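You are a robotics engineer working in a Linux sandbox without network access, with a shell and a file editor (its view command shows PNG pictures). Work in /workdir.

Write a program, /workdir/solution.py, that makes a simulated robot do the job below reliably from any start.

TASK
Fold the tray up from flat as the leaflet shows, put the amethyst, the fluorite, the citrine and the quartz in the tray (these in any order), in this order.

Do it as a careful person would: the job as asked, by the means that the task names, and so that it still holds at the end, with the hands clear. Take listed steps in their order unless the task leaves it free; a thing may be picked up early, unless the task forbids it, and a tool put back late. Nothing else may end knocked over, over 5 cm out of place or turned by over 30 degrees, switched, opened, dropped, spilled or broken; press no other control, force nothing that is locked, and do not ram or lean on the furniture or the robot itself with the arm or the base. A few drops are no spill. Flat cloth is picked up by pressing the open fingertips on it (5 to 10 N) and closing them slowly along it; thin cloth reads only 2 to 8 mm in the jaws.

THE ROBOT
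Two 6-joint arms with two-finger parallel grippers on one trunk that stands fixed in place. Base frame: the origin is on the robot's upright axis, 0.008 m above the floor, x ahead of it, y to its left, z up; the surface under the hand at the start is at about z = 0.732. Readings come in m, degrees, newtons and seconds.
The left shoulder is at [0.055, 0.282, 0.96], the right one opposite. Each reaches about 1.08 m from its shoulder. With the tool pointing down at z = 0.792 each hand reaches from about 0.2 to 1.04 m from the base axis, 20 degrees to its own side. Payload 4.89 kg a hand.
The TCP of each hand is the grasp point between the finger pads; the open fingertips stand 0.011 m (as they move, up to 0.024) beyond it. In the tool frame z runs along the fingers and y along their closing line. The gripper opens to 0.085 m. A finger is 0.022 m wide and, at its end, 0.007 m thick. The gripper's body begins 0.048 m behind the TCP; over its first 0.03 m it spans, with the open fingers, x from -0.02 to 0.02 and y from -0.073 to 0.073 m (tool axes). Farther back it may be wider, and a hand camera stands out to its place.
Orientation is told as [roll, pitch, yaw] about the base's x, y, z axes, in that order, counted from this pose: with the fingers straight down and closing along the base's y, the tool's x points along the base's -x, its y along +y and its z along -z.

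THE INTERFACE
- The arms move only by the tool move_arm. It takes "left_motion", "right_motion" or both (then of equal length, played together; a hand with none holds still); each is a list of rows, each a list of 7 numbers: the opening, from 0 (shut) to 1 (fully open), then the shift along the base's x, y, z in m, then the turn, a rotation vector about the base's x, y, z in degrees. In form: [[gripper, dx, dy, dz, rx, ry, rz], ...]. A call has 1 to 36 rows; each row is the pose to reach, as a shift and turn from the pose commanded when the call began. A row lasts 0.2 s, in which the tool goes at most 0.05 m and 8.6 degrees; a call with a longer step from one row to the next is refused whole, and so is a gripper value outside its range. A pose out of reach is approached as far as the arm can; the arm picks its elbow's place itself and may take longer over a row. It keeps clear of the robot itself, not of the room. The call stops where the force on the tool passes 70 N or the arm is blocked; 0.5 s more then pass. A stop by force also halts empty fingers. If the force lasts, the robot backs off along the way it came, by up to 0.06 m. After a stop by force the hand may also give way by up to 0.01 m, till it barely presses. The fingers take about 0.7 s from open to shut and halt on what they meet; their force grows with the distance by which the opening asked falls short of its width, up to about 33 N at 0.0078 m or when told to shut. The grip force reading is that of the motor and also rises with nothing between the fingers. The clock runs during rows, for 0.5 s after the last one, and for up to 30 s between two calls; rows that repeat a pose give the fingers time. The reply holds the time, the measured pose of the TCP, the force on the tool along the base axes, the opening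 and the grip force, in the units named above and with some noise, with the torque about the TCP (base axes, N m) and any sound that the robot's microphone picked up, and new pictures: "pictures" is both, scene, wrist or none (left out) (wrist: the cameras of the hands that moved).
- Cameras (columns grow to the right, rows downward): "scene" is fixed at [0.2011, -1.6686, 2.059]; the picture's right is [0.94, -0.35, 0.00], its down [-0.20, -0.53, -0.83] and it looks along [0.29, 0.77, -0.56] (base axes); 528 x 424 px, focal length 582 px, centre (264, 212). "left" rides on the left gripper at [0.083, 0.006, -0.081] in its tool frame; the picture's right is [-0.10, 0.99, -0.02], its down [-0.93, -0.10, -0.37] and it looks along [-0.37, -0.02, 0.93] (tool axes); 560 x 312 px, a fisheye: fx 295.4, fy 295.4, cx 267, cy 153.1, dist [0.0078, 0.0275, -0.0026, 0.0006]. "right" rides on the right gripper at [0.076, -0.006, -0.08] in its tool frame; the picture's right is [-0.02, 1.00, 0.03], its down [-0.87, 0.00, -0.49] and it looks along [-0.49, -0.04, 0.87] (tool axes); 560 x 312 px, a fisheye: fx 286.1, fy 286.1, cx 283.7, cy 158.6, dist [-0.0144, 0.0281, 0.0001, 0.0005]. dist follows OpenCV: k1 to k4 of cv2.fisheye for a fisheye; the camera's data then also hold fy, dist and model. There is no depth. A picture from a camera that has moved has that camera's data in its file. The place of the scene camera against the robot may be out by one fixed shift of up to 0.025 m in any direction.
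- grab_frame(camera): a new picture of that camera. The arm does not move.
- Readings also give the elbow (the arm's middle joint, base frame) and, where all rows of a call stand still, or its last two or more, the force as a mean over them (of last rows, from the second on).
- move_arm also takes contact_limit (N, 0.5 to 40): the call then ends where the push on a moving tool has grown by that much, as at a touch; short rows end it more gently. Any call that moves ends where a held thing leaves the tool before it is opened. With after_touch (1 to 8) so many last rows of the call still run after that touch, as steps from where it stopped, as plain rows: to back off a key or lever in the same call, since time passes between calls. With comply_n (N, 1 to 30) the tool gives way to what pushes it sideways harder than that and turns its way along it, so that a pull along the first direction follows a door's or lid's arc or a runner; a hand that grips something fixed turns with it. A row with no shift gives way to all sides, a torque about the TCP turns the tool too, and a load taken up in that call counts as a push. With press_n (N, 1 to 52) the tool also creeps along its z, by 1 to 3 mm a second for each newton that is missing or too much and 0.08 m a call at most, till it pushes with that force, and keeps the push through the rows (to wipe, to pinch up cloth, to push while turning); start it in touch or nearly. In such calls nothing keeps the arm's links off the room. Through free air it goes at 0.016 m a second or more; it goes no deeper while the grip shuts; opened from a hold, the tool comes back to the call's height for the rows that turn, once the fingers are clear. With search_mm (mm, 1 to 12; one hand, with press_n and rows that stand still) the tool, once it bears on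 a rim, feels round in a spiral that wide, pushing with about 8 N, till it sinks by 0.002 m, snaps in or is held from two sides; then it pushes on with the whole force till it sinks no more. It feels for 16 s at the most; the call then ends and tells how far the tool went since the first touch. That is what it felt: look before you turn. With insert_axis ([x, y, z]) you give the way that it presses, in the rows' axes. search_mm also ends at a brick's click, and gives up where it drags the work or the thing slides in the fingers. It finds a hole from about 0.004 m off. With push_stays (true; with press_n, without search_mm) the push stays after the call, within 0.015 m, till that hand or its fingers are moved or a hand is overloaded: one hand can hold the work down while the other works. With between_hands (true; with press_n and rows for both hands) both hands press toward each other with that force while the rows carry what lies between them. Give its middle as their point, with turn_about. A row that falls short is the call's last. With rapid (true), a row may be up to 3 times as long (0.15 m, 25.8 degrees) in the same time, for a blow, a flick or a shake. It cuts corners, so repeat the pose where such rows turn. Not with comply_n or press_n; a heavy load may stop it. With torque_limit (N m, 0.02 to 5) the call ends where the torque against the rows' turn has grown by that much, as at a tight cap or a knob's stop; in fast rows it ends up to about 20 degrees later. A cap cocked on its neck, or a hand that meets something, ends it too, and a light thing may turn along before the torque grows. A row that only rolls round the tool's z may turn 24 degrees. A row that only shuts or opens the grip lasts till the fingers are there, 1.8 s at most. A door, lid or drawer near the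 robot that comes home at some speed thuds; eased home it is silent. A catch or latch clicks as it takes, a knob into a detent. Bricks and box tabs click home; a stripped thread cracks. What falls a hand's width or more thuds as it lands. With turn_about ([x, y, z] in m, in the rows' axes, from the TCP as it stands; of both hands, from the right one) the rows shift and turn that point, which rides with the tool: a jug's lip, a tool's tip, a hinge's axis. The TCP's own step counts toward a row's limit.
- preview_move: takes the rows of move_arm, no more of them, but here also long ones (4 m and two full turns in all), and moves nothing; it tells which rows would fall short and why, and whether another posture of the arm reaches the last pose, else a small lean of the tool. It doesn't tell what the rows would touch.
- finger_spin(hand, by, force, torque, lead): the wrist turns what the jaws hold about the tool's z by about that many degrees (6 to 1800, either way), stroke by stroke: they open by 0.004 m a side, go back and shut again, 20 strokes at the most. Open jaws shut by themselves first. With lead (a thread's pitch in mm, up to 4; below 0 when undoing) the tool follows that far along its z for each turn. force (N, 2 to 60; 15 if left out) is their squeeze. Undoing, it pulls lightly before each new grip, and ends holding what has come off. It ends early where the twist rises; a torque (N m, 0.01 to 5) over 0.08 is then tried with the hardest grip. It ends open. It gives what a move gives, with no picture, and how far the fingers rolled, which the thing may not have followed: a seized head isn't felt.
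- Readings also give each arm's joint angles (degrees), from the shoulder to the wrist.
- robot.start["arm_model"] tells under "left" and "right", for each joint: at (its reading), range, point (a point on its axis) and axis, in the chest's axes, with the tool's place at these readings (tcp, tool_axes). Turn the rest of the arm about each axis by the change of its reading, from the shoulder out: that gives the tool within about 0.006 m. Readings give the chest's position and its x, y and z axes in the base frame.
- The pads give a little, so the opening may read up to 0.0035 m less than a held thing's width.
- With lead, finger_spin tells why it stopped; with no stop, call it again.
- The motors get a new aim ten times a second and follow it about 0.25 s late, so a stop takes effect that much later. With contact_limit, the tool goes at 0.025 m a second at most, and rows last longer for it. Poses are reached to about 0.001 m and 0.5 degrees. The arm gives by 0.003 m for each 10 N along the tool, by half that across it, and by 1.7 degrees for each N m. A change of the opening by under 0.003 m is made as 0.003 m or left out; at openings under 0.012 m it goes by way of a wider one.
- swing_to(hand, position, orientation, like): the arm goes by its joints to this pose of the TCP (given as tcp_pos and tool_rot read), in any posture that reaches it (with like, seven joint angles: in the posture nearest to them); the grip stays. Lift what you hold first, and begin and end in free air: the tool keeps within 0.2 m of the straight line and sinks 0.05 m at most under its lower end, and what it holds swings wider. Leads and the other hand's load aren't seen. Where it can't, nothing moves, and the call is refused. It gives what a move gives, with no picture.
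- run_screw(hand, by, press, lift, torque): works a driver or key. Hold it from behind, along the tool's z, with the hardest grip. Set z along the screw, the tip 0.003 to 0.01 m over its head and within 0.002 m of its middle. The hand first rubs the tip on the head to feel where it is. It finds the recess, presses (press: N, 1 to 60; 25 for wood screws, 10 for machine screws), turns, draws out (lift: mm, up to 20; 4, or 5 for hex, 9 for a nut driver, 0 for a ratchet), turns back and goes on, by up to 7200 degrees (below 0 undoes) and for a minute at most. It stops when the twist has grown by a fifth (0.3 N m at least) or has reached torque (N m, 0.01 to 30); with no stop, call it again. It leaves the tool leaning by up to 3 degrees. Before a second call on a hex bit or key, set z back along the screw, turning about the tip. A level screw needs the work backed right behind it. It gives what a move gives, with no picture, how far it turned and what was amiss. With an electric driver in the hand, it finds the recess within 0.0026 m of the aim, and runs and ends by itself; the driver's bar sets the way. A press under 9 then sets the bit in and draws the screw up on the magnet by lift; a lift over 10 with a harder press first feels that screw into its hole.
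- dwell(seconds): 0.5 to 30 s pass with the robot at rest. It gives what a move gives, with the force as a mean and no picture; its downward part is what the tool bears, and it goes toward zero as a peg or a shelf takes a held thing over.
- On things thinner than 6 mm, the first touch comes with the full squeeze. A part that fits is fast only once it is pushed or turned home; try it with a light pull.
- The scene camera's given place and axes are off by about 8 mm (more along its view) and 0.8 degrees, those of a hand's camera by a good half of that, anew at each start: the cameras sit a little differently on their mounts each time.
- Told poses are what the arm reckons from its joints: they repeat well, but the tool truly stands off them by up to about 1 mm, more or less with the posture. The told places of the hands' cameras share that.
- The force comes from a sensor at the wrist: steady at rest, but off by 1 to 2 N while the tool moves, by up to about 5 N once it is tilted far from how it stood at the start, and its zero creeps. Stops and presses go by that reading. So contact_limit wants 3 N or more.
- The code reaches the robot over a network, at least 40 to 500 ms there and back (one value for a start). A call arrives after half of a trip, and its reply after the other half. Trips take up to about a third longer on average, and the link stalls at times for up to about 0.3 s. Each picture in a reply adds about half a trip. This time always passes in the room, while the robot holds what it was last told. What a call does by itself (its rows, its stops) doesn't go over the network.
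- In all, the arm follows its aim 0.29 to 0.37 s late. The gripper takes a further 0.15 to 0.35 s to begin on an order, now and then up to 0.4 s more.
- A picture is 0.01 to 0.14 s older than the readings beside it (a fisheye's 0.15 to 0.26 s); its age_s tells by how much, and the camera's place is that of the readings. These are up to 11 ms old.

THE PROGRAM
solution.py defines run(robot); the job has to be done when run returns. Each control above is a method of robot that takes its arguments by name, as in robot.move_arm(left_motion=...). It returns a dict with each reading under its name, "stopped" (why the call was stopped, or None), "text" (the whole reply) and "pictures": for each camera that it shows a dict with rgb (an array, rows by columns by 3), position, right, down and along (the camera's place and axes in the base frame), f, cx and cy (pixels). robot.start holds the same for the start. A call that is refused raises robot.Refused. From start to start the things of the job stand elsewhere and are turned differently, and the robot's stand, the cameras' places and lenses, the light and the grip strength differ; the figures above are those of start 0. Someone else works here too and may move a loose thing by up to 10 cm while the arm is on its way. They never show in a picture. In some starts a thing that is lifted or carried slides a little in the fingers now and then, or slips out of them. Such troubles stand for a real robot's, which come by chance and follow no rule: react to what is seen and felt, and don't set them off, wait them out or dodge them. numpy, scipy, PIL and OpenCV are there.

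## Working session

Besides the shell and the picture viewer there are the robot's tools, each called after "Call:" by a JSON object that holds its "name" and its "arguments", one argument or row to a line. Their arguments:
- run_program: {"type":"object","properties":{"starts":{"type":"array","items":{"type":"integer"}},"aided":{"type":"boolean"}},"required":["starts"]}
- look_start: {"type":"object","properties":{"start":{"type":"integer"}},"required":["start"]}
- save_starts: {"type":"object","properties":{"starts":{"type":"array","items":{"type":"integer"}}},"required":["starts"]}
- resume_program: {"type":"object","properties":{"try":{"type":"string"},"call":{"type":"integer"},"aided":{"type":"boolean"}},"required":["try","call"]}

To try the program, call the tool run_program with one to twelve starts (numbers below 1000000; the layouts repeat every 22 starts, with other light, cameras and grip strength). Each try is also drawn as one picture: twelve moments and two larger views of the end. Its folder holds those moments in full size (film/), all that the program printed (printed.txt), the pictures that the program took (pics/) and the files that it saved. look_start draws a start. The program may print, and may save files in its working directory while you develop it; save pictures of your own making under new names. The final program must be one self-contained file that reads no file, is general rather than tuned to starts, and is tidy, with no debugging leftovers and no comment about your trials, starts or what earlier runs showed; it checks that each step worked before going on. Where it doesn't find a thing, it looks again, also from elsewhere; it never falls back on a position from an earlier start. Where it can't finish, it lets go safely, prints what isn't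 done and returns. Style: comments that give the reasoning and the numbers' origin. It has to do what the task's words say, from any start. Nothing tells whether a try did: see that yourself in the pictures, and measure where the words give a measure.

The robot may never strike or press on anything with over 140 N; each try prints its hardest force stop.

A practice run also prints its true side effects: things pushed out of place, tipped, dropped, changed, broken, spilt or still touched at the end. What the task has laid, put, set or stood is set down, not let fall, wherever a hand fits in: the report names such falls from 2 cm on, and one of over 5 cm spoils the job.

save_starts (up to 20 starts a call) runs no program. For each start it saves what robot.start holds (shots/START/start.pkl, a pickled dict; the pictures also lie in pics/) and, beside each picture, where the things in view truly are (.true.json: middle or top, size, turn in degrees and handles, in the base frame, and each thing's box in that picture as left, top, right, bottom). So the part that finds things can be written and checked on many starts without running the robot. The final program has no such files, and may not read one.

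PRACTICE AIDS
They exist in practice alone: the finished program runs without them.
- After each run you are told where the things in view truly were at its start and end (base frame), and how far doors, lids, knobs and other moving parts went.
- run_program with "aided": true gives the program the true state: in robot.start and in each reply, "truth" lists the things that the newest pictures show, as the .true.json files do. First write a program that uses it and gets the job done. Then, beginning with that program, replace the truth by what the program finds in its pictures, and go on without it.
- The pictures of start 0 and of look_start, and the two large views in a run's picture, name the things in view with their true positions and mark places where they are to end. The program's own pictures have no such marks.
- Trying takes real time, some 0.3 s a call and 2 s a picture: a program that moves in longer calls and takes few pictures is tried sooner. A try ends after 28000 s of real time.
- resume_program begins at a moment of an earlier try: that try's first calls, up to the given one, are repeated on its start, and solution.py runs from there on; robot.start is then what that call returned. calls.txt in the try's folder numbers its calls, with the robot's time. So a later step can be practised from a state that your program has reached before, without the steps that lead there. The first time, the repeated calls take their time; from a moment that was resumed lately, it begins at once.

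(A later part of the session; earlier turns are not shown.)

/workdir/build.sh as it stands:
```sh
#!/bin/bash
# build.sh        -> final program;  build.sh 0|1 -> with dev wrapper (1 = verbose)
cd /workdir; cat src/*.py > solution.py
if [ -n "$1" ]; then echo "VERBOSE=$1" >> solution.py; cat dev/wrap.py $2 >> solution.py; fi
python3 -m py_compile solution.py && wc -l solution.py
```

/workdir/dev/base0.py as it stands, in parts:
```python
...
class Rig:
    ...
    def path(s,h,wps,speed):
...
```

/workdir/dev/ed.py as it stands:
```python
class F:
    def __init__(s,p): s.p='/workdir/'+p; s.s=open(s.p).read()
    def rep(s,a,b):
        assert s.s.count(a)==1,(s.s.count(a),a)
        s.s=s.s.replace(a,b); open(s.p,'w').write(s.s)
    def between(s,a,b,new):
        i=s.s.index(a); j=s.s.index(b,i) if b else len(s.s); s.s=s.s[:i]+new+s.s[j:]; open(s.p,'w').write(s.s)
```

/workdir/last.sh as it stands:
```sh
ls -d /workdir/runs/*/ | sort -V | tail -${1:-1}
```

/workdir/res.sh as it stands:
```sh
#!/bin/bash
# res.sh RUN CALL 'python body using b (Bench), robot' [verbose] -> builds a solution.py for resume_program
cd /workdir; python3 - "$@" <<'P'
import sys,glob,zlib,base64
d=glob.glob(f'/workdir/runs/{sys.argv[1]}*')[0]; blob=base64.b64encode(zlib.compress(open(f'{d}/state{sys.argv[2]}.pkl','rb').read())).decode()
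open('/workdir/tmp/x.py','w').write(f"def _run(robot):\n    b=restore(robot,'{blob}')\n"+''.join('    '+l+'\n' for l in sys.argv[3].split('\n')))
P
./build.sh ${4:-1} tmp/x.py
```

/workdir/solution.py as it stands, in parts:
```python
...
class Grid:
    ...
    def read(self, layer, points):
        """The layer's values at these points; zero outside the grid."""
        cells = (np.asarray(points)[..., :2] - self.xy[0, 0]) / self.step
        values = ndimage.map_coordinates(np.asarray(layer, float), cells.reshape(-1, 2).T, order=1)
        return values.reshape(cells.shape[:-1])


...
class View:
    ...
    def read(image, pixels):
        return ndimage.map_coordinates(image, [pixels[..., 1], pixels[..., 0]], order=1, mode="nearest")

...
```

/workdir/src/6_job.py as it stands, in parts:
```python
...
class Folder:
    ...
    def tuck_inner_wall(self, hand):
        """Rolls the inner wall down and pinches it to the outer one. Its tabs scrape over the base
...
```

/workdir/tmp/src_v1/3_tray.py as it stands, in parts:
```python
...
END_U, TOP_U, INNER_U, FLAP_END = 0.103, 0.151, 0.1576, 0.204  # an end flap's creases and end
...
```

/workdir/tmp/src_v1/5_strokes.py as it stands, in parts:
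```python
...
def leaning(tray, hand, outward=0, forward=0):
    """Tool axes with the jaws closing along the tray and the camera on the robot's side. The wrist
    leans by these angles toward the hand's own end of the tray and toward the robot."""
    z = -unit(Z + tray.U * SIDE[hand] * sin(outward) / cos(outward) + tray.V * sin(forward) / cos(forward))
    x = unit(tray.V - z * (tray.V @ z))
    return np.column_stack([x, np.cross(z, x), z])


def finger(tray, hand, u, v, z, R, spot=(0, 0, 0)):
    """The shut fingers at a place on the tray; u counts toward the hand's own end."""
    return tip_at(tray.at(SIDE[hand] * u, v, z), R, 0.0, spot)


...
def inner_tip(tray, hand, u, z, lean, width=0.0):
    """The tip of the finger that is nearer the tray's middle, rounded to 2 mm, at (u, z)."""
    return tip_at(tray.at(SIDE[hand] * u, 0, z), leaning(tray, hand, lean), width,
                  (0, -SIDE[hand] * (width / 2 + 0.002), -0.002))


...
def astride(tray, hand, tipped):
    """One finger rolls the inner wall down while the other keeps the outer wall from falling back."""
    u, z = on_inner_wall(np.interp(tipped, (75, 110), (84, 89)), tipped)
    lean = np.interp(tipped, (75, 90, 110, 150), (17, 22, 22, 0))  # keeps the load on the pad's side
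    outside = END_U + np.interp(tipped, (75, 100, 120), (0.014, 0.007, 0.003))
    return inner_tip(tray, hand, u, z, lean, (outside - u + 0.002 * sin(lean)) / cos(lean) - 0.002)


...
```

Call:
{"name": "resume_program", "arguments": {
  "try": "052_start26415",
  "call": 184,
  "aided": true
}}

```text
start 26415: the program ran to its end; ended at 550 s after 27 calls; force stops 0; side effects: mn tray is still touched; picture: runs/055_start26415/film.png
truly, at the start (base frame, m): tray middle [0.681, -0.071, 0.75], turned -106.0 degrees; amethyst middle [0.829, 0.245, 0.772], turned -131.0 degrees; tray inside top [0.685, -0.072, 0.752], turned -106.0 degrees; fluorite middle [0.783, 0.346, 0.772], turned -93.0 degrees; citrine middle [0.785, -0.321, 0.77], turned 104.0 degrees; quartz middle [0.995, -0.296, 0.769], turned 109.0 degrees; tray right inner wall middle [0.632, -0.245, 0.75], turned to 0.0 degrees (shut 90.0, open 0.0); tray right wall top middle [0.639, -0.22, 0.75], turned to 0.0 degrees (shut 90.0, open 0.0); tray right outer wall middle [0.646, -0.193, 0.75], turned to 0.0 degrees (shut 90.0, open 0.0); tray right front ear middle [0.557, -0.171, 0.75], turned to 0.0 degrees (shut 90.0, open 0.0); tray right back ear middle [0.734, -0.221, 0.75], turned to 0.0 degrees (shut 90.0, open 0.0); tray front wall middle [0.592, -0.045, 0.75], turned to 0.0 degrees (shut 90.0, open 0.0); tray back wall middle [0.771, -0.096, 0.75], turned to 0.0 degrees (shut 90.0, open 0.0); tray left inner wall middle [0.731, 0.104, 0.75], turned to 0.0 degrees (shut 90.0, open 0.0); tray left front ear middle [0.629, 0.08, 0.75], turned to 0.0 degrees (shut 90.0, open 0.0); tray left wall top middle [0.724, 0.078, 0.75], turned to 0.0 degrees (shut 90.0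, open 0.0)
truly, at the end (base frame, m): tray middle [0.621, -0.022, 0.75], turned 84.0 degrees; amethyst middle [0.829, 0.245, 0.772], turned -131.0 degrees; tray inside top [0.617, -0.022, 0.752], turned 84.0 degrees; fluorite middle [0.783, 0.346, 0.772], turned -93.0 degrees; citrine middle [0.785, -0.321, 0.77], turned 104.0 degrees; quartz middle [0.995, -0.296, 0.769], turned 109.0 degrees; tray left inner wall middle [0.609, -0.131, 0.803], turned to 68.9 degrees (shut 90.0, open 0.0); tray left wall top middle [0.606, -0.154, 0.792], turned to 39.7 degrees (shut 90.0, open 0.0); tray back wall middle [0.551, -0.014, 0.775], turned to 86.1 degrees (shut 90.0, open 0.0); tray front wall middle [0.691, -0.03, 0.775], turned to 86.4 degrees (shut 90.0, open 0.0); tray left outer wall middle [0.608, -0.139, 0.77], turned to 52.3 degrees (shut 90.0, open 0.0); tray left back ear middle [0.57, -0.118, 0.775], turned to 87.3 degrees (shut 90.0, open 0.0); tray left front ear middle [0.649, -0.127, 0.775], turned to 88.1 degrees (shut 90.0, open 0.0); tray right front ear middle [0.672, 0.077, 0.775], turned to 82.6 degrees (shut 90.0, open 0.0); tray right back ear middle [0.592, 0.087, 0.775], turned to 79.8 degrees (shut 90.0, open 0.0); tray right outer wall middle [0.635, 0.104, 0.755], turned to 10.5 degrees (shut 90.0, open 0.0)
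truly, parts that move: tray right inner wall turns from 90 (shut) to 0 (open) degrees: 0 at the start, 0 to 1.3 on the way, 1.3 at the end; tray right wall top turns from 90 (shut) to 0 (open) degrees: 0 at the start, 0 to 1.3 on the way, 1.3 at the end; tray right outer wall turns from 90 (shut) to 0 (open) degrees: 0 at the start, 0 to 10.5 on the way, 10.5 at the end; tray right front ear turns from 90 (shut) to 0 (open) degrees: 0 at the start, 0 to 82.6 on the way, 82.6 at the end; tray right back ear turns from 90 (shut) to 0 (open) degrees: 0 at the start, 0 to 80 on the way, 79.8 at the end; tray front wall turns from 90 (shut) to 0 (open) degrees: 0 at the start, 0 to 91.9 on the way, 86.4 at the end; tray back wall turns from 90 (shut) to 0 (open) degrees: 0 at the start, 0 to 91.9 on the way, 86.1 at the end; tray left inner wall turns from 90 (shut) to 0 (open) degrees: 0 at the start, 0 to 117.8 on the way, 68.9 at the end
```

```bash
cd /workdir && d=$(./last.sh); echo "order: back ear, front ear, inner, outer, top"; grep -v fit_tray $d/log.txt | head -60 | cut -d'|' -f1 | cut -c1-190; ./res.sh 053 142 'site=b.tray.moved(b.table.place(FOLD_INSIDE,b.tray.middle[1]),90+b.table.angle)
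f=Folder(b,site); f.walls_up=True
f.crease("right",("outer",-1),f.lift_flap); f.tip_inner_wall("right"); f.tuck_inner_wall("right")' 2
```

```text
order: back ear, front ear, inner, outer, top
#1 SNAP
#6 t509 go (11,-0,8) 87 88 66 50 40 L-0,0,-0/0/23 R-0,-1,0/0/24 
#7 t512 go (11,0,3) 87 88 66 50 40 L-6,2,19/0/23 R-1,-0,0/0/25 
#9 t514 hold (11,0,3) L-7,3,25/0/22 R-1,-0,1/0/24 
#11 t520 go (-75,-1,57) 89 89 66 84 40 L-6,2,25/0/22 R-1,-2,-0/76/0 
#11 t520 catch_flap  L-6,2,25/0/22 R-1,-2,-0/76/0 
#12 t523 go (-91,-0,48) 88 88 66 78 40 L-6,2,25/0/22 R-0,-2,-0/47/1 
#13 t525 go (-88,-1,36) 89 89 71 83 42 L-6,2,25/0/22 R-0,-2,2/43/1 
#14 t527 go (-89,-1,29) 90 90 81 90 49 L-6,2,25/0/22 R-1,-2,2/34/1 
#15 t528 go (-93,-1,24) 90 90 94 90 56 L-6,2,25/0/23 R-1,-3,3/24/2 
#16 t531 go (-91,-1,19) 90 90 92 89 55 L-6,2,25/0/22 R-2,-1,2/31/1 
#17 t533 go (-88,-1,6) 90 90 91 89 53 L-6,2,25/0/22 R-1,-2,1/35/2 
#18 t535 go (-91,-1,6) 90 90 102 89 52 L-6,2,25/0/22 R-1,-3,0/28/3 
#19 t536 go (-92,-1,6) 90 90 104 89 52 L-6,2,25/0/22 R-1,-1,0/26/2 
#20 t538 go (-95,-2,6) 90 90 109 89 55 L-6,2,24/0/22 R-1,-2,-0/21/2 
#21 t540 go (-96,-2,6) 90 90 113 89 56 L-6,2,25/0/22 R1,-1,-0/18/2 
#22    >> stopped in row 3 (right hand): the held thing left the tool; the commanded pose is now the measured one
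#23 t542 go (-98,-1,6) 90 90 113 90 61 L-5,2,24/0/22 R0,1,0/14/1 
#24 t544 go (-101,-0,6) 90 90 117 90 61 L-5,2,24/0/22 R-1,2,-1/10/1 
#25 t546 go (-100,-0,7) 90 90 118 90 62 L-5,2,24/0/22 R-1,-3,-0/9/30 
#26 t548 go (-99,-0,9) 89 89 102 88 58 L-5,2,24/0/23 R-1,-0,0/35/0 
#27 t550 tuck_inner_wall True L-5,2,24/0/22 R-1,-1,0/35/0 
1695 solution.py
```

Call:
{"name": "resume_program", "arguments": {
  "try": "053_start26415",
  "call": 142,
  "aided": true
}}

```text
start 26415: the program ran to its end; ended at 486 s after 38 calls; force stops 0; side effects: mn tray is still touched; picture: runs/056_start26415/film.png
truly, at the start (base frame, m): tray middle [0.681, -0.071, 0.75], turned -106.0 degrees; amethyst middle [0.829, 0.245, 0.772], turned -131.0 degrees; tray inside top [0.685, -0.072, 0.752], turned -106.0 degrees; fluorite middle [0.783, 0.346, 0.772], turned -93.0 degrees; citrine middle [0.785, -0.321, 0.77], turned 104.0 degrees; quartz middle [0.995, -0.296, 0.769], turned 109.0 degrees; tray right inner wall middle [0.632, -0.245, 0.75], turned to 0.0 degrees (shut 90.0, open 0.0); tray right wall top middle [0.639, -0.22, 0.75], turned to 0.0 degrees (shut 90.0, open 0.0); tray right outer wall middle [0.646, -0.193, 0.75], turned to 0.0 degrees (shut 90.0, open 0.0); tray right front ear middle [0.557, -0.171, 0.75], turned to 0.0 degrees (shut 90.0, open 0.0); tray right back ear middle [0.734, -0.221, 0.75], turned to 0.0 degrees (shut 90.0, open 0.0); tray front wall middle [0.592, -0.045, 0.75], turned to 0.0 degrees (shut 90.0, open 0.0); tray back wall middle [0.771, -0.096, 0.75], turned to 0.0 degrees (shut 90.0, open 0.0); tray left inner wall middle [0.731, 0.104, 0.75], turned to 0.0 degrees (shut 90.0, open 0.0); tray left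 front ear middle [0.629, 0.08, 0.75], turned to 0.0 degrees (shut 90.0, open 0.0); tray left wall top middle [0.724, 0.078, 0.75], turned to 0.0 degrees (shut 90.0, open 0.0)
truly, at the end (base frame, m): tray middle [0.618, -0.019, 0.75], turned 83.0 degrees; amethyst middle [0.829, 0.245, 0.772], turned -131.0 degrees; tray inside top [0.614, -0.019, 0.752], turned 83.0 degrees; fluorite middle [0.783, 0.346, 0.772], turned -93.0 degrees; citrine middle [0.785, -0.321, 0.77], turned 104.0 degrees; quartz middle [0.995, -0.296, 0.769], turned 109.0 degrees; tray left wall top middle [0.606, -0.119, 0.799], turned to 77.2 degrees (shut 90.0, open 0.0); tray left inner wall middle [0.607, -0.115, 0.776], turned to 101.7 degrees (shut 90.0, open 0.0); tray front wall middle [0.688, -0.027, 0.775], turned to 86.8 degrees (shut 90.0, open 0.0); tray left outer wall middle [0.606, -0.122, 0.775], turned to 89.5 degrees (shut 90.0, open 0.0); tray back wall middle [0.548, -0.011, 0.775], turned to 86.6 degrees (shut 90.0, open 0.0); tray left back ear middle [0.567, -0.114, 0.775], turned to 89.6 degrees (shut 90.0, open 0.0); tray left front ear middle [0.646, -0.123, 0.775], turned to 89.6 degrees (shut 90.0, open 0.0); tray right front ear middle [0.669, 0.076, 0.775], turned to 88.0 degrees (shut 90.0, open 0.0); tray right back ear middle [0.59, 0.086, 0.775], turned to 87.5 degrees (shut 90.0, open 0.0); tray right outer wall middle [0.632, 0.103, 0.764], turned to 35.4 degrees (shut 90.0, open 0.0)
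truly, parts that move: tray right inner wall turns from 90 (shut) to 0 (open) degrees: 0 at the start, 0 to 4.8 on the way, 1.4 at the end; tray right wall top turns from 90 (shut) to 0 (open) degrees: 0 at the start, 0 to 6.1 on the way, 1.3 at the end; tray right outer wall turns from 90 (shut) to 0 (open) degrees: 0 at the start, 0 to 75.7 on the way, 35.4 at the end; tray right front ear turns from 90 (shut) to 0 (open) degrees: 0 at the start, -24.8 to 167 on the way, 88 at the end; tray right back ear turns from 90 (shut) to 0 (open) degrees: 0 at the start, -24.7 to 165.9 on the way, 87.5 at the end; tray front wall turns from 90 (shut) to 0 (open) degrees: 0 at the start, 0 to 144.9 on the way, 86.8 at the end; tray back wall turns from 90 (shut) to 0 (open) degrees: 0 at the start, 0 to 144.9 on the way, 86.6 at the end; tray left inner wall turns from 90 (shut) to 0 (open) degrees: 0 at the start, 0 to 109.2 on the way, 101.7 at the end
```

```bash
cd /workdir && d=$(./last.sh); grep -v fit_tray $d/log.txt | tail -22 | cut -d'|' -f1 | cut -c1-190
```

```text
#17 t437 go (-68,0,65) 90 90 12 90 57 L-3,1,25/0/22 R-1,-1,3/0/25 
#19 t452 go (-99,0,59) 90 90 8 90 56 L-2,1,24/0/22 R-1,-0,2/50/0 
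#20 t454 go (-93,-0,54) 90 90 8 90 64 L-2,1,24/0/23 R1,-1,3/44/1 
#20 t454 tip_inner_wall  L-2,1,24/0/23 R1,-1,3/44/1 
#21 t456 go (-92,0,48) 90 90 8 90 72 L-2,1,24/0/23 R-1,-2,3/48/0 
#22 t458 go (-88,-0,35) 90 90 9 90 92 L-2,1,24/0/22 R-0,-1,3/45/0 
#23 t459 go (-88,-0,30) 90 90 21 90 99 L-2,1,24/0/22 R-1,0,4/35/1 
#24 t461 go (-92,-0,24) 90 90 44 90 99 L-2,1,24/0/22 R-1,1,4/27/1 
#25 t463 go (-90,-0,19) 90 90 45 90 99 L-2,1,24/0/22 R-1,1,3/30/1 
#26 t465 go (-87,0,6) 90 90 46 90 98 L-2,1,24/0/23 R-1,1,1/36/1 
#27 t467 go (-90,0,5) 90 90 56 89 98 L-2,1,24/0/22 R-2,1,-0/30/3 
#28    >> stopped in row 3 (right hand): the held thing left the tool; the commanded pose is now the measured one
#29 t470 go (-93,0,6) 89 89 71 88 88 L-2,1,24/0/22 R0,1,0/27/1 
#30    >> stopped in row 3 (right hand): the held thing left the tool; the commanded pose is now the measured one
#31 t473 go (-95,0,6) 89 89 81 88 83 L-2,1,24/0/22 R-2,1,-0/22/1 
#32    >> stopped in row 3 (right hand): the held thing left the tool; the commanded pose is now the measured one
#33 t476 go (-96,0,6) 90 90 104 89 70 L-1,1,24/0/22 R-1,-0,-0/18/0 
#34 t478 go (-99,-0,6) 90 90 104 89 70 L-2,1,24/0/22 R-1,0,-0/14/0 
#35 t479 go (-99,-0,6) 90 90 107 90 70 L-2,1,24/0/22 R0,6,-0/11/4 
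#36 t481 go (-100,-0,6) 90 90 109 90 71 L-2,1,24/0/23 R0,-2,-2/9/25 
#37 t484 go (-99,-0,9) 90 90 102 90 77 L-2,1,24/0/22 R-1,-1,-1/35/0 
#38 t486 tuck_inner_wall True L-1,0,25/0/22 R-2,-1,-0/35/0 
```

```bash
cd /workdir && python3 - <<'P'
import sys; sys.path.insert(0,'dev')
from ed import F
f=F('src/6_job.py')
f.between('''    def tuck_inner_wall(self, hand):''','''        for poses in steps:''','''    def tuck_inner_wall(self, hand):
        """Rolls the inner wall down and closes it to the outer one. Its tabs scrape over the base
        on the way, so the jaws go low, where they have the most leverage; they lag behind the arm,
        hence the short steps. The scraping lifts the wall by about 3 mm, so the jaws then pinch it
        higher up and draw its tabs down to the slots. Tells whether they met three layers of card."""
        def low(u, z=0.008):
            return inner_tip(tray, hand, u, z, 0, END_U + 0.001 - u)

        def pinching(z):
            return finger(tray, hand, END_U - 0.0035, 0, z, leaning(tray, hand))

        rig, tray = self.rig, self.tray
        steps = [[astride(tray, hand, max(90, tipped - 9)), astride(tray, hand, tipped)]
                 for tipped in range(90, 151, 20)]
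        steps += [[low(0.074, 0.021)], [low(0.068)]] + [[low(u)] for u in np.linspace(0.074, 0.09, 5)]
        steps += [[low(0.09, 0.02)], [pinching(0.02)] * 3, [pinching(0.008)]]
''')
P
./res.sh 052 142 'site=b.tray.moved(b.table.place(FOLD_INSIDE,b.tray.middle[1]),90+b.table.angle)
b.rig.aim={h:b.rig.measured(h)._replace(width=0.0) for h in HANDS}
f=Folder(b,site); f.walls_up=True; f.holder="left"
b.tray.fold.update({("outer",1):11,("top",1):1,("outer",-1):52,("top",-1):57,("inner",-1):32})
f.release()
f.hold("left"); f.catch_flap("right"); f.tuck_inner_wall("right"); f.press_home("right"); b.rise("right"); f.release()' 2
```

```text
1702 solution.py
```

Call:
{"name": "resume_program", "arguments": {
  "try": "052_start26415",
  "call": 184,
  "aided": true
}}

```text
start 26415: the program ran to its end; ended at 564 s after 33 calls; force stops 0; side effects: mn tray hangs over the edge; picture: runs/057_start26415/film.png
truly, at the start (base frame, m): tray middle [0.681, -0.071, 0.75], turned -106.0 degrees; amethyst middle [0.829, 0.245, 0.772], turned -131.0 degrees; tray inside top [0.685, -0.072, 0.752], turned -106.0 degrees; fluorite middle [0.783, 0.346, 0.772], turned -93.0 degrees; citrine middle [0.785, -0.321, 0.77], turned 104.0 degrees; quartz middle [0.995, -0.296, 0.769], turned 109.0 degrees; tray right inner wall middle [0.632, -0.245, 0.75], turned to 0.0 degrees (shut 90.0, open 0.0); tray right wall top middle [0.639, -0.22, 0.75], turned to 0.0 degrees (shut 90.0, open 0.0); tray right outer wall middle [0.646, -0.193, 0.75], turned to 0.0 degrees (shut 90.0, open 0.0); tray right front ear middle [0.557, -0.171, 0.75], turned to 0.0 degrees (shut 90.0, open 0.0); tray right back ear middle [0.734, -0.221, 0.75], turned to 0.0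 degrees (shut 90.0, open 0.0); tray front wall middle [0.592, -0.045, 0.75], turned to 0.0 degrees (shut 90.0, open 0.0); tray back wall middle [0.771, -0.096, 0.75], turned to 0.0 degrees (shut 90.0, open 0.0); tray left inner wall middle [0.731, 0.104, 0.75], turned to 0.0 degrees (shut 90.0, open 0.0); tray left front ear middle [0.629, 0.08, 0.75], turned to 0.0 degrees (shut 90.0, open 0.0); tray left wall top middle [0.724, 0.078, 0.75], turned to 0.0 degrees (shut 90.0, open 0.0)
truly, at the end (base frame, m): tray middle [0.621, -0.021, 0.75], turned 84.0 degrees; amethyst middle [0.829, 0.245, 0.772], turned -131.0 degrees; tray inside top [0.617, -0.021, 0.752], turned 84.0 degrees; fluorite middle [0.783, 0.346, 0.772], turned -93.0 degrees; citrine middle [0.785, -0.321, 0.77], turned 104.0 degrees; quartz middle [0.995, -0.296, 0.769], turned 109.0 degrees; tray left inner wall middle [0.608, -0.132, 0.802], turned to 70.3 degrees (shut 90.0, open 0.0); tray left wall top middle [0.606, -0.154, 0.791], turned to 39.7 degrees (shut 90.0, open 0.0); tray left back ear middle [0.57, -0.118, 0.775], turned to 87.3 degrees (shut 90.0, open 0.0); tray left outer wall middle [0.607, -0.139, 0.769], turned to 50.6 degrees (shut 90.0, open 0.0); tray left front ear middle [0.649, -0.126, 0.775], turned to 88.2 degrees (shut 90.0, open 0.0); tray back wall middle [0.55, -0.014, 0.775], turned to 86.3 degrees (shut 90.0, open 0.0); tray front wall middle [0.691, -0.029, 0.775], turned to 86.4 degrees (shut 90.0, open 0.0); tray right front ear middle [0.672, 0.077, 0.775], turned to 82.6 degrees (shut 90.0, open 0.0); tray right back ear middle [0.592, 0.088, 0.775], turned to 79.8 degrees (shut 90.0, open 0.0); tray right outer wall middle [0.635, 0.105, 0.755],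 turned to 10.5 degrees (shut 90.0, open 0.0)
truly, parts that move: tray right inner wall turns from 90 (shut) to 0 (open) degrees: 0 at the start, 0 to 1.3 on the way, 1.3 at the end; tray right wall top turns from 90 (shut) to 0 (open) degrees: 0 at the start, 0 to 1.3 on the way, 1.3 at the end; tray right outer wall turns from 90 (shut) to 0 (open) degrees: 0 at the start, 0 to 10.5 on the way, 10.5 at the end; tray right front ear turns from 90 (shut) to 0 (open) degrees: 0 at the start, 0 to 82.6 on the way, 82.6 at the end; tray right back ear turns from 90 (shut) to 0 (open) degrees: 0 at the start, 0 to 80 on the way, 79.8 at the end; tray front wall turns from 90 (shut) to 0 (open) degrees: 0 at the start, 0 to 91.9 on the way, 86.4 at the end; tray back wall turns from 90 (shut) to 0 (open) degrees: 0 at the start, 0 to 91.9 on the way, 86.3 at the end; tray left inner wall turns from 90 (shut) to 0 (open) degrees: 0 at the start, 0 to 119.7 on the way, 70.3 at the end
```

```bash
cd /workdir && d=$(./last.sh); echo "order: back ear, front ear, inner, outer, top"; grep -v fit_tray $d/log.txt | tail -16 | cut -d'|' -f1 | cut -c1-190; ./res.sh 053 142 'site=b.tray.moved(b.table.place(FOLD_INSIDE,b.tray.middle[1]),90+b.table.angle)
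f=Folder(b,site); f.walls_up=True
f.crease("right",("outer",-1),f.lift_flap); f.tip_inner_wall("right"); f.tuck_inner_wall("right"); f.press_home("right"); b.rise("right"); f.release()' 2
```

```text
order: back ear, front ear, inner, outer, top
#17 t533 go (-88,-0,6) 90 90 90 89 52 L-5,2,25/0/22 R-1,-2,2/36/2 
#18 t534 go (-91,-0,6) 90 90 102 89 51 L-5,2,25/0/22 R-1,-3,1/29/2 
#19 t536 go (-93,-0,6) 90 90 105 89 52 L-5,2,25/0/22 R-2,-4,0/26/3 
#20 t537 go (-95,-1,6) 90 90 109 89 55 L-5,2,25/0/22 R-1,-1,0/22/2 
#21 t539 go (-97,-0,5) 90 90 113 90 56 L-5,2,25/0/22 R-2,-2,-0/17/2 
#22 t540 go (-99,-0,6) 90 90 116 90 58 L-5,2,24/0/22 R-2,1,-0/14/2 
#23    >> stopped in row 4 (right hand): the held thing left the tool; the commanded pose is now the measured one
#24 t544 go (-99,-0,17) 90 90 114 90 58 L-5,2,24/0/22 R-1,-1,-2/14/2 
#25 t546 go (-101,0,18) 90 90 120 90 60 L-5,2,25/0/23 R-1,-4,-3/9/20 
#26 t548 go (-101,0,18) 90 90 119 90 60 L-3,2,23/0/22 R-7,-7,22/9/21 
#27 t551 go (-100,1,20) 89 89 99 88 57 L-4,2,24/0/22 R-1,0,1/36/0 
#28 t553 tuck_inner_wall True L-4,2,24/0/22 R-1,-0,0/35/0 
#30 t558 go (-99,-0,50) 89 90 80 50 43 L-4,2,24/0/22 R-3,-2,6/0/21 
#31 t560 go (-99,-0,50) 92 93 80 51 43 L-3,1,24/0/23 R-5,-1,18/0/21 
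#31 t560 press_home  L-3,1,24/0/23 R-5,-1,18/0/21 
#33 SNAP
1699 solution.py
```

Call:
{"name": "resume_program", "arguments": {
  "try": "053_start26415",
  "call": 142,
  "aided": true
}}

```text
start 26415: the program ran to its end; ended at 499 s after 44 calls; force stops 0; side effects: mn tray hangs over the edge; picture: runs/058_start26415/film.png
truly, at the start (base frame, m): tray middle [0.681, -0.071, 0.75], turned -106.0 degrees; amethyst middle [0.829, 0.245, 0.772], turned -131.0 degrees; tray inside top [0.685, -0.072, 0.752], turned -106.0 degrees; fluorite middle [0.783, 0.346, 0.772], turned -93.0 degrees; citrine middle [0.785, -0.321, 0.77], turned 104.0 degrees; quartz middle [0.995, -0.296, 0.769], turned 109.0 degrees; tray right inner wall middle [0.632, -0.245, 0.75], turned to 0.0 degrees (shut 90.0, open 0.0); tray right wall top middle [0.639, -0.22, 0.75], turned to 0.0 degrees (shut 90.0, open 0.0); tray right outer wall middle [0.646, -0.193, 0.75], turned to 0.0 degrees (shut 90.0, open 0.0); tray right front ear middle [0.557, -0.171, 0.75], turned to 0.0 degrees (shut 90.0, open 0.0); tray right back ear middle [0.734, -0.221, 0.75], turned to 0.0 degrees (shut 90.0, open 0.0); tray front wall middle [0.592, -0.045, 0.75], turned to 0.0 degrees (shut 90.0, open 0.0); tray back wall middle [0.771, -0.096, 0.75], turned to 0.0 degrees (shut 90.0, open 0.0); tray left inner wall middle [0.731, 0.104, 0.75], turned to 0.0 degrees (shut 90.0, open 0.0); tray left front ear middle [0.629, 0.08, 0.75], turned to 0.0 degrees (shut 90.0, open 0.0); tray left wall top middle [0.724, 0.078, 0.75], turned to 0.0 degrees (shut 90.0, open 0.0)
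truly, at the end (base frame, m): tray middle [0.617, -0.019, 0.75], turned 83.0 degrees; amethyst middle [0.829, 0.245, 0.772], turned -131.0 degrees; tray inside top [0.613, -0.018, 0.752], turned 83.0 degrees; fluorite middle [0.783, 0.346, 0.772], turned -93.0 degrees; citrine middle [0.785, -0.321, 0.77], turned 104.0 degrees; quartz middle [0.995, -0.296, 0.769], turned 109.0 degrees; tray left wall top middle [0.606, -0.118, 0.799], turned to 87.8 degrees (shut 90.0, open 0.0); tray left inner wall middle [0.606, -0.114, 0.775], turned to 91.4 degrees (shut 90.0, open 0.0); tray left outer wall middle [0.605, -0.121, 0.775], turned to 89.4 degrees (shut 90.0, open 0.0); tray left back ear middle [0.567, -0.114, 0.774], turned to 89.6 degrees (shut 90.0, open 0.0); tray back wall middle [0.548, -0.011, 0.775], turned to 88.0 degrees (shut 90.0, open 0.0); tray front wall middle [0.686, -0.027, 0.775], turned to 88.0 degrees (shut 90.0, open 0.0); tray right back ear middle [0.589, 0.086, 0.774], turned to 87.4 degrees (shut 90.0, open 0.0); tray right front ear middle [0.668, 0.077, 0.774], turned to 88.0 degrees (shut 90.0, open 0.0); tray right outer wall middle [0.631, 0.104, 0.764], turned to 35.4 degrees (shut 90.0, open 0.0); tray right wall top middle [0.634, 0.126, 0.78], turned to 1.3 degrees (shut 90.0, open 0.0)
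truly, parts that move: tray right inner wall turns from 90 (shut) to 0 (open) degrees: 0 at the start, 0 to 1.4 on the way, 1.4 at the end; tray right wall top turns from 90 (shut) to 0 (open) degrees: 0 at the start, 0 to 1.3 on the way, 1.3 at the end; tray right outer wall turns from 90 (shut) to 0 (open) degrees: 0 at the start, 0 to 35.4 on the way, 35.4 at the end; tray right front ear turns from 90 (shut) to 0 (open) degrees: 0 at the start, 0 to 88 on the way, 88 at the end; tray right back ear turns from 90 (shut) to 0 (open) degrees: 0 at the start, 0 to 87.5 on the way, 87.4 at the end; tray front wall turns from 90 (shut) to 0 (open) degrees: 0 at the start, 0 to 88 on the way, 88 at the end; tray back wall turns from 90 (shut) to 0 (open) degrees: 0 at the start, 0 to 88 on the way, 88 at the end; tray left inner wall turns from 90 (shut) to 0 (open) degrees: 0 at the start, 0 to 109.8 on the way, 91.4 at the end
```

```bash
cd /workdir && d=$(./last.sh); grep -v fit_tray $d/log.txt | tail -16 | cut -d'|' -f1 | cut -c1-190
```

```text
#29 t468 go (-92,0,5) 90 90 61 89 98 L-1,0,26/0/22 R-0,4,-2/26/4 
#30 t470 go (-94,0,6) 90 90 72 89 90 L-1,0,25/0/22 R-0,6,-1/24/5 
#31    >> stopped in row 3 (right hand): the held thing left the tool; the commanded pose is now the measured one
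#32 t474 go (-96,0,6) 90 90 90 89 78 L-1,0,25/0/22 R-1,2,-1/19/2 
#33 t476 go (-98,-0,6) 90 90 100 89 72 L-1,-0,25/0/22 R1,4,0/15/3 
#34    >> stopped in row 4 (right hand): the held thing left the tool; the commanded pose is now the measured one
#35 t479 go (-99,0,18) 90 90 100 89 72 L-1,-0,25/0/22 R-1,1,-1/14/1 
#36 t481 go (-101,0,18) 90 90 110 90 70 L-1,0,25/0/22 R-2,-2,-0/9/31 
#37 t483 go (-100,0,18) 90 90 109 90 71 L1,-0,24/0/23 R-10,-6,24/9/31 
#38 t486 go (-100,1,20) 90 90 102 90 76 L-1,0,25/0/23 R-1,-1,-1/35/0 
#39 t488 tuck_inner_wall True L-1,0,25/0/22 R-1,-0,0/35/0 
#41    >> heard: click, click
#41 t493 go (-100,-1,51) 90 90 98 90 81 L-0,-0,25/0/22 R-2,-0,6/0/21 
#42 t495 go (-99,-1,50) 90 90 91 90 88 L0,-0,25/0/22 R-4,0,18/0/21 
#42 t495 press_home  L0,-0,25/0/22 R-4,0,18/0/21 
#44 SNAP
```

```bash
cd /workdir && python3 - <<'P'
import sys; sys.path.insert(0,'dev')
from ed import F
old=open('tmp/src_v1/6_job.py').read()
a='    def tuck_inner_wall(self, hand):'; b='        for poses in steps:'
F('src/6_job.py').between(a,b,old[old.index(a):old.index(b)])
P
diff tmp/src_v1/6_job.py src/6_job.py; ./build.sh; md5sum solution.py; python3 -m pyflakes solution.py 2>&1 | head; grep -n "truth\|pickle\|open(" solution.py; awk 'length>112' solution.py | head
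for s in 40019 41003 42010 43021 44002 45017; do echo -n "$((s%22)) "; done
```

```text
136c136,138
<             share = np.nanmean(fit_tray(tray, views, (0.012, 0.006, 0.003), folds=tray.loose()))
---
>             shares = fit_tray(tray, views, (0.012, 0.006, 0.003), folds=tray.loose())
>             # The mean over the views that show it; two of a survey's six have to.
>             share = np.nansum(shares) / max(np.isfinite(shares).sum(), len(views) / 3)
230,231c232,234
< # for an end to close over them, and the end flaps high enough for a finger to get beneath.
< ENOUGH = {"wall": 76, "ear": 70, "outer": 22}
---
> # for an end to close over them, and the end flaps high enough for a finger to get beneath. A panel
> # that is seen edge on may read 10 degrees low, which these allow for.
> ENOUGH = {"wall": 71, "ear": 70, "outer": 22}
239a243
>         self.walls_up = False
251a256
>         self.walls_up = True
296,297c301
<         walls_up = self.tray.fold["wall", 1] >= ENOUGH["wall"]
<         u, lean, force = (0.01, 20, 25) if walls_up else (0.045, 33, 40)
---
>         u, lean, force = (0.01, 20, 25) if self.walls_up else (0.045, 33, 40)
383c387
<             self.inspect(hand)
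---
>             self.release()  # the next hold begins with a new look, in case the tray has shifted
1599 solution.py
bfda5ed2a1dd44bb4647738a69fbd7d2  solution.py
python3.13: No module named pyflakes
1 17 12 11 2 5 
```

Call:
{"name": "run_program", "arguments": {
  "starts": [44015,46200,48401,50602,52803,55004]
}}

```text
start 44015: the program ran to its end; ended at 956 s after 402 calls; force stops 0; side effects: none; picture: runs/059_start44015/film.png
truly, at the start (base frame, m): tray middle [0.681, -0.071, 0.75], turned -106.0 degrees; amethyst middle [0.829, 0.245, 0.772], turned -131.0 degrees; tray inside top [0.685, -0.072, 0.752], turned -106.0 degrees; fluorite middle [0.783, 0.346, 0.772], turned -93.0 degrees; citrine middle [0.785, -0.321, 0.77], turned 104.0 degrees; quartz middle [0.995, -0.296, 0.769], turned 109.0 degrees; tray left front ear middle [0.629, 0.08, 0.75], turned to 0.0 degrees (shut 90.0, open 0.0); tray right inner wall middle [0.632, -0.245, 0.75], turned to 0.0 degrees (shut 90.0, open 0.0); tray right wall top middle [0.639, -0.22, 0.75], turned to 0.0 degrees (shut 90.0, open 0.0); tray right outer wall middle [0.646, -0.193, 0.75], turned to 0.0 degrees (shut 90.0, open 0.0); tray right back ear middle [0.734, -0.221, 0.75], turned to 0.0 degrees (shut 90.0, open 0.0); tray right front ear middle [0.557, -0.171, 0.75], turned to 0.0 degrees (shut 90.0, open 0.0); tray left inner wall middle [0.731, 0.104, 0.75], turned to 0.0 degrees (shut 90.0, open 0.0); tray left wall top middle [0.724, 0.078, 0.75], turned to 0.0 degrees (shut 90.0, open 0.0); tray left outer wall middle [0.716, 0.052, 0.75], turned to 0.0 degrees (shut 90.0, open 0.0); tray front wall middle [0.592, -0.045, 0.75], turned to 0.0 degrees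 (shut 90.0, open 0.0)
truly, at the end (base frame, m): tray middle [0.696, -0.028, 0.75], turned 83.0 degrees; amethyst middle [0.733, 0.005, 0.775], turned 174.0 degrees; tray inside top [0.692, -0.028, 0.752], turned 83.0 degrees; fluorite middle [0.67, 0.012, 0.775], turned 173.0 degrees; citrine middle [0.725, -0.069, 0.773], turned 174.0 degrees; quartz middle [0.66, -0.062, 0.772], turned -7.0 degrees; mounted finch middle [0.827, 0.552, 0.826], turned 133.0 degrees
truly, parts that move: tray left front ear turns from 90 (shut) to 0 (open) degrees: 0 at the start, -23.7 to 167.3 on the way, 89.6 at the end; tray right inner wall turns from 90 (shut) to 0 (open) degrees: 0 at the start, 0 to 108.9 on the way, 89.5 at the end; tray right wall top turns from 90 (shut) to 0 (open) degrees: 0 at the start, 0 to 99.1 on the way, 89.6 at the end; tray right outer wall turns from 90 (shut) to 0 (open) degrees: 0 at the start, 0 to 90.5 on the way, 89.4 at the end; tray right back ear turns from 90 (shut) to 0 (open) degrees: 0 at the start, -23.9 to 165.9 on the way, 89.6 at the end; tray right front ear turns from 90 (shut) to 0 (open) degrees: 0 at the start, -23.7 to 166.5 on the way, 89.6 at the end; tray left inner wall turns from 90 (shut) to 0 (open) degrees: 0 at the start, 0 to 109.2 on the way, 90.4 at the end; tray left wall top turns from 90 (shut) to 0 (open) degrees: 0 at the start, 0 to 98.6 on the way, 88.8 at the end

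start 46200: the program ran to its end; ended at 884 s after 334 calls; force stops 0; side effects: none; picture: runs/059_start46200/film.png
truly, at the start (base frame, m): tray middle [0.842, 0.044, 0.733], turned -106.0 degrees; amethyst middle [0.997, 0.379, 0.753], turned 118.0 degrees; tray inside top [0.846, 0.042, 0.735], turned -106.0 degrees; fluorite middle [0.695, 0.186, 0.754], turned 96.0 degrees; citrine middle [0.824, -0.307, 0.754], turned 114.0 degrees; quartz middle [0.724, -0.272, 0.752], turned 90.0 degrees; tray left front ear middle [0.79, 0.194, 0.733], turned to 0.0 degrees (shut 90.0, open 0.0); tray front wall middle [0.752, 0.069, 0.733], turned to 0.0 degrees (shut 90.0, open 0.0); tray right front ear middle [0.718, -0.056, 0.733], turned to 0.0 degrees (shut 90.0, open 0.0); tray right inner wall middle [0.791, -0.131, 0.733], turned to 0.0 degrees (shut 90.0, open 0.0); tray left outer wall middle [0.877, 0.166, 0.733], turned to 0.0 degrees (shut 90.0, open 0.0); tray left wall top middle [0.885, 0.192, 0.733], turned to 0.0 degrees (shut 90.0, open 0.0); tray left inner wall middle [0.892, 0.218, 0.733], turned to 0.0 degrees (shut 90.0, open 0.0); tray right wall top middle [0.799, -0.105, 0.733], turned to 0.0 degrees (shut 90.0, open 0.0); tray right outer wall middle [0.807, -0.079, 0.733], turned to 0.0 degrees (shut 90.0, open 0.0); tray right back ear middle [0.894, -0.107, 0.733], turned to 0.0 degrees (shut 90.0, open 0.0)
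truly, at the end (base frame, m): tray middle [0.708, 0.019, 0.733], turned 89.0 degrees; amethyst middle [0.678, 0.056, 0.756], turned -1.0 degrees; tray inside top [0.704, 0.019, 0.735], turned 89.0 degrees; fluorite middle [0.741, 0.056, 0.757], turned 179.0 degrees; citrine middle [0.677, -0.017, 0.757], turned 180.0 degrees; quartz middle [0.741, -0.018, 0.755], turned -1.0 degrees
truly, parts that move: tray left front ear turns from 90 (shut) to 0 (open) degrees: 0 at the start, -27.1 to 168 on the way, 89.6 at the end; tray front wall turns from 90 (shut) to 0 (open) degrees: 0 at the start, 0 to 145.7 on the way, 89.4 at the end; tray right front ear turns from 90 (shut) to 0 (open) degrees: 0 at the start, -27.1 to 168 on the way, 89.6 at the end; tray right inner wall turns from 90 (shut) to 0 (open) degrees: 0 at the start, 0 to 102.3 on the way, 90.9 at the end; tray left outer wall turns from 90 (shut) to 0 (open) degrees: 0 at the start, 0 to 90.5 on the way, 89.4 at the end; tray left wall top turns from 90 (shut) to 0 (open) degrees: 0 at the start, 0 to 99.2 on the way, 89.4 at the end; tray left inner wall turns from 90 (shut) to 0 (open) degrees: 0 at the start, 0 to 108.9 on the way, 89.8 at the end; tray right wall top turns from 90 (shut) to 0 (open) degrees: 0 at the start, 0 to 98.6 on the way, 88.3 at the end

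start 48401: the program ran to its end; ended at 946 s after 379 calls; force stops 0; side effects: none; picture: runs/059_start48401/film.png
truly, at the start (base frame, m): tray middle [0.766, 0.246, 0.737], turned 138.0 degrees; amethyst middle [0.736, 0.575, 0.757], turned 91.0 degrees; tray inside top [0.763, 0.243, 0.738], turned 138.0 degrees; fluorite middle [0.961, 0.454, 0.757], turned 36.0 degrees; citrine middle [0.733, -0.031, 0.757], turned 154.0 degrees; quartz middle [0.828, -0.013, 0.756], turned -130.0 degrees; tray right inner wall middle [0.631, 0.368, 0.737], turned to 0.0 degrees (shut 90.0, open 0.0); tray right wall top middle [0.651, 0.35, 0.737], turned to 0.0 degrees (shut 90.0, open 0.0); tray back wall middle [0.703, 0.177, 0.737], turned to 0.0 degrees (shut 90.0, open 0.0); tray right back ear middle [0.607, 0.266, 0.737], turned to 0.0 degrees (shut 90.0, open 0.0); tray left back ear middle [0.801, 0.091, 0.737], turned to 0.0 degrees (shut 90.0, open 0.0); tray right outer wall middle [0.671, 0.332, 0.737], turned to 0.0 degrees (shut 90.0, open 0.0); tray right front ear middle [0.731, 0.402, 0.737], turned to 0.0 degrees (shut 90.0, open 0.0); plaster tub middle [0.667, 0.729, 0.785], turned 109.0 degrees
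truly, at the end (base frame, m): tray middle [0.728, 0.028, 0.737], turned -84.0 degrees; amethyst middle [0.694, 0.061, 0.76], turned 7.0 degrees; tray inside top [0.732, 0.028, 0.738], turned -84.0 degrees; fluorite middle [0.757, 0.067, 0.76], turned 7.0 degrees; citrine middle [0.764, -0.004, 0.76], turned -173.0 degrees; quartz middle [0.701, -0.012, 0.759], turned -173.0 degrees; plaster tub middle [0.667, 0.729, 0.785], turned 109.0 degrees
truly, parts that move: tray right inner wall turns from 90 (shut) to 0 (open) degrees: 0 at the start, 0 to 108.7 on the way, 92.2 at the end; tray right wall top turns from 90 (shut) to 0 (open) degrees: 0 at the start, 0 to 99.7 on the way, 86.9 at the end; tray back wall turns from 90 (shut) to 0 (open) degrees: 0 at the start, 0 to 144.4 on the way, 89.4 at the end; tray right back ear turns from 90 (shut) to 0 (open) degrees: 0 at the start, -23.6 to 167.1 on the way, 89.6 at the end; tray left back ear turns from 90 (shut) to 0 (open) degrees: 0 at the start, -23.6 to 166.4 on the way, 89.6 at the end; tray right outer wall turns from 90 (shut) to 0 (open) degrees: 0 at the start, 0 to 90.6 on the way, 89.4 at the end; tray right front ear turns from 90 (shut) to 0 (open) degrees: 0 at the start, -24.6 to 166.1 on the way, 89.6 at the end; tray front wall turns from 90 (shut) to 0 (open) degrees: 0 at the start, 0 to 144.8 on the way, 90.3 at the end

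start 50602: the program ran to its end; ended at 871 s after 366 calls; force stops 0; side effects: none; picture: runs/059_start50602/film.png
truly, at the start (base frame, m): tray middle [0.852, -0.056, 0.743], turned 109.0 degrees; amethyst middle [0.925, 0.287, 0.762], turned 72.0 degrees; tray inside top [0.849, -0.057, 0.744], turned 109.0 degrees; fluorite middle [0.983, 0.077, 0.763], turned -40.0 degrees; citrine middle [0.739, -0.286, 0.765], turned -148.0 degrees; quartz middle [0.727, -0.396, 0.761], turned -17.0 degrees; tray right back ear middle [0.723, 0.037, 0.743], turned to 0.0 degrees (shut 90.0, open 0.0); tray right inner wall middle [0.793, 0.116, 0.743], turned to 0.0 degrees (shut 90.0, open 0.0); tray right wall top middle [0.801, 0.091, 0.743], turned to 0.0 degrees (shut 90.0, open 0.0); specimen jar middle [0.825, -0.553, 0.809], turned 153.0 degrees; tray left back ear middle [0.808, -0.209, 0.743], turned to 0.0 degrees (shut 90.0, open 0.0); tray right outer wall middle [0.81, 0.065, 0.743], turned to 0.0 degrees (shut 90.0, open 0.0); tray back wall middle [0.764, -0.086, 0.743], turned to 0.0 degrees (shut 90.0, open 0.0); tray left inner wall middle [0.912, -0.227, 0.743], turned to 0.0 degrees (shut 90.0, open 0.0); tray left wall top middle [0.903, -0.202, 0.743], turned to 0.0 degrees (shut 90.0, open 0.0); tray left outer wall middle [0.894, -0.176, 0.743], turned to 0.0 degrees (shut 90.0, open 0.0)
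truly, at the end (base frame, m): tray middle [0.79, -0.005, 0.743], turned -95.0 degrees; amethyst middle [0.827, 0.029, 0.765], turned -4.0 degrees; tray inside top [0.794, -0.006, 0.744], turned -95.0 degrees; fluorite middle [0.763, 0.035, 0.766], turned -5.0 degrees; citrine middle [0.756, -0.039, 0.768], turned 175.0 degrees; quartz middle [0.82, -0.044, 0.764], turned -5.0 degrees; specimen jar middle [0.825, -0.553, 0.809], turned 153.0 degrees
truly, parts that move: tray right back ear turns from 90 (shut) to 0 (open) degrees: 0 at the start, -24.2 to 166.7 on the way, 89.6 at the end; tray right inner wall turns from 90 (shut) to 0 (open) degrees: 0 at the start, 0 to 109.3 on the way, 90.2 at the end; tray right wall top turns from 90 (shut) to 0 (open) degrees: 0 at the start, 0 to 99.1 on the way, 88.9 at the end; tray left back ear turns from 90 (shut) to 0 (open) degrees: 0 at the start, -24.2 to 166.9 on the way, 89.6 at the end; tray right outer wall turns from 90 (shut) to 0 (open) degrees: 0 at the start, 0 to 90.5 on the way, 89.4 at the end; tray back wall turns from 90 (shut) to 0 (open) degrees: 0 at the start, 0 to 144.7 on the way, 89.4 at the end; tray left inner wall turns from 90 (shut) to 0 (open) degrees: 0 at the start, 0 to 109.1 on the way, 91.6 at the end; tray left wall top turns from 90 (shut) to 0 (open) degrees: 0 at the start, 0 to 99 on the way, 87.5 at the end

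start 52803: the program ran to its end; ended at 836 s after 323 calls; force stops 0; side effects: none; picture: runs/059_start52803/film.png
truly, at the start (base frame, m): tray middle [0.781, 0.079, 0.747], turned -96.0 degrees; amethyst middle [0.774, 0.43, 0.768], turned 24.0 degrees; tray inside top [0.785, 0.079, 0.748], turned -96.0 degrees; fluorite middle [0.867, 0.351, 0.767], turned -156.0 degrees; citrine middle [0.859, -0.192, 0.768], turned 62.0 degrees; quartz middle [0.699, -0.346, 0.766], turned -129.0 degrees; tray left front ear middle [0.703, 0.218, 0.747], turned to 0.0 degrees (shut 90.0, open 0.0); tray right front ear middle [0.676, -0.041, 0.747], turned to 0.0 degrees (shut 90.0, open 0.0); tray right inner wall middle [0.762, -0.102, 0.747], turned to 0.0 degrees (shut 90.0, open 0.0); tray right wall top middle [0.765, -0.075, 0.747], turned to 0.0 degrees (shut 90.0, open 0.0); tray right outer wall middle [0.768, -0.048, 0.747], turned to 0.0 degrees (shut 90.0, open 0.0); tray front wall middle [0.689, 0.089, 0.747], turned to 0.0 degrees (shut 90.0, open 0.0); tray left inner wall middle [0.8, 0.26, 0.747], turned to 0.0 degrees (shut 90.0, open 0.0); tray left wall top middle [0.797, 0.233, 0.747], turned to 0.0 degrees (shut 90.0, open 0.0); tray left outer wall middle [0.794, 0.206, 0.747], turned to 0.0 degrees (shut 90.0, open 0.0); tray right back ear middle [0.859, -0.06, 0.747], turned to 0.0 degrees (shut 90.0, open 0.0)
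truly, at the end (base frame, m): tray middle [0.722, 0.04, 0.747], turned 90.0 degrees; amethyst middle [0.69, 0.077, 0.771], turned 0.0 degrees; tray inside top [0.718, 0.04, 0.748], turned 90.0 degrees; fluorite middle [0.755, 0.076, 0.77], turned 180.0 degrees; citrine middle [0.754, 0.003, 0.771], turned 2.0 degrees; quartz middle [0.69, 0.004, 0.769], turned 180.0 degrees; mounted finch middle [0.769, 0.64, 0.822], turned 106.0 degrees
truly, parts that move: tray left front ear turns from 90 (shut) to 0 (open) degrees: 0 at the start, -25.1 to 166.6 on the way, 89.6 at the end; tray right front ear turns from 90 (shut) to 0 (open) degrees: 0 at the start, -25.1 to 167 on the way, 89.6 at the end; tray right inner wall turns from 90 (shut) to 0 (open) degrees: 0 at the start, 0 to 109.3 on the way, 89.6 at the end; tray right wall top turns from 90 (shut) to 0 (open) degrees: 0 at the start, 0 to 99 on the way, 89.6 at the end; tray right outer wall turns from 90 (shut) to 0 (open) degrees: 0 at the start, 0 to 90.5 on the way, 89.4 at the end; tray front wall turns from 90 (shut) to 0 (open) degrees: 0 at the start, 0 to 145 on the way, 89.4 at the end; tray left inner wall turns from 90 (shut) to 0 (open) degrees: 0 at the start, 0 to 100.5 on the way, 89.2 at the end; tray left wall top turns from 90 (shut) to 0 (open) degrees: 0 at the start, 0 to 98.8 on the way, 90 at the end

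start 55004: the program ran to its end; ended at 836 s after 357 calls; force stops 0; side effects: none; picture: runs/059_start55004/film.png
truly, at the start (base frame, m): tray middle [0.788, -0.093, 0.746], turned 81.0 degrees; amethyst middle [1.011, 0.222, 0.768], turned 131.0 degrees; tray inside top [0.784, -0.093, 0.748], turned 81.0 degrees; fluorite middle [0.834, 0.25, 0.769], turned -133.0 degrees; citrine middle [0.706, -0.409, 0.768], turned 65.0 degrees; quartz middle [0.984, -0.117, 0.765], turned -99.0 degrees; tray left inner wall middle [0.759, -0.273, 0.746], turned to 0.0 degrees (shut 90.0, open 0.0); tray left back ear middle [0.677, -0.207, 0.746], turned to 0.0 degrees (shut 90.0, open 0.0); tray left wall top middle [0.764, -0.246, 0.746], turned to 0.0 degrees (shut 90.0, open 0.0); tray left outer wall middle [0.768, -0.219, 0.746], turned to 0.0 degrees (shut 90.0, open 0.0); tray left front ear middle [0.858, -0.237, 0.746], turned to 0.0 degrees (shut 90.0, open 0.0); tray back wall middle [0.696, -0.078, 0.746], turned to 0.0 degrees (shut 90.0, open 0.0)
truly, at the end (base frame, m): tray middle [0.722, -0.02, 0.746], turned -89.0 degrees; amethyst middle [0.69, 0.017, 0.771], turned -179.0 degrees; tray inside top [0.726, -0.019, 0.748], turned -89.0 degrees; fluorite middle [0.753, 0.018, 0.772], turned -179.0 degrees; citrine middle [0.692, -0.058, 0.771], turned 0.0 degrees; quartz middle [0.756, -0.056, 0.768], turned -180.0 degrees
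truly, parts that move: tray left inner wall turns from 90 (shut) to 0 (open) degrees: 0 at the start, 0 to 109.1 on the way, 88.5 at the end; tray left back ear turns from 90 (shut) to 0 (open) degrees: 0 at the start, -25.6 to 166.5 on the way, 89.6 at the end; tray left wall top turns from 90 (shut) to 0 (open) degrees: 0 at the start, 0 to 99.7 on the way, 90.6 at the end; tray left outer wall turns from 90 (shut) to 0 (open) degrees: 0 at the start, 0 to 90.6 on the way, 89.4 at the end; tray left front ear turns from 90 (shut) to 0 (open) degrees: 0 at the start, -23.3 to 167.5 on the way, 89.6 at the end; tray back wall turns from 90 (shut) to 0 (open) degrees: 0 at the start, 0 to 145.2 on the way, 89.4 at the end; tray right inner wall turns from 90 (shut) to 0 (open) degrees: 0 at the start, 0 to 100.3 on the way, 89 at the end; tray front wall turns from 90 (shut) to 0 (open) degrees: 0 at the start, 0 to 144.3 on the way, 90 at the end
```

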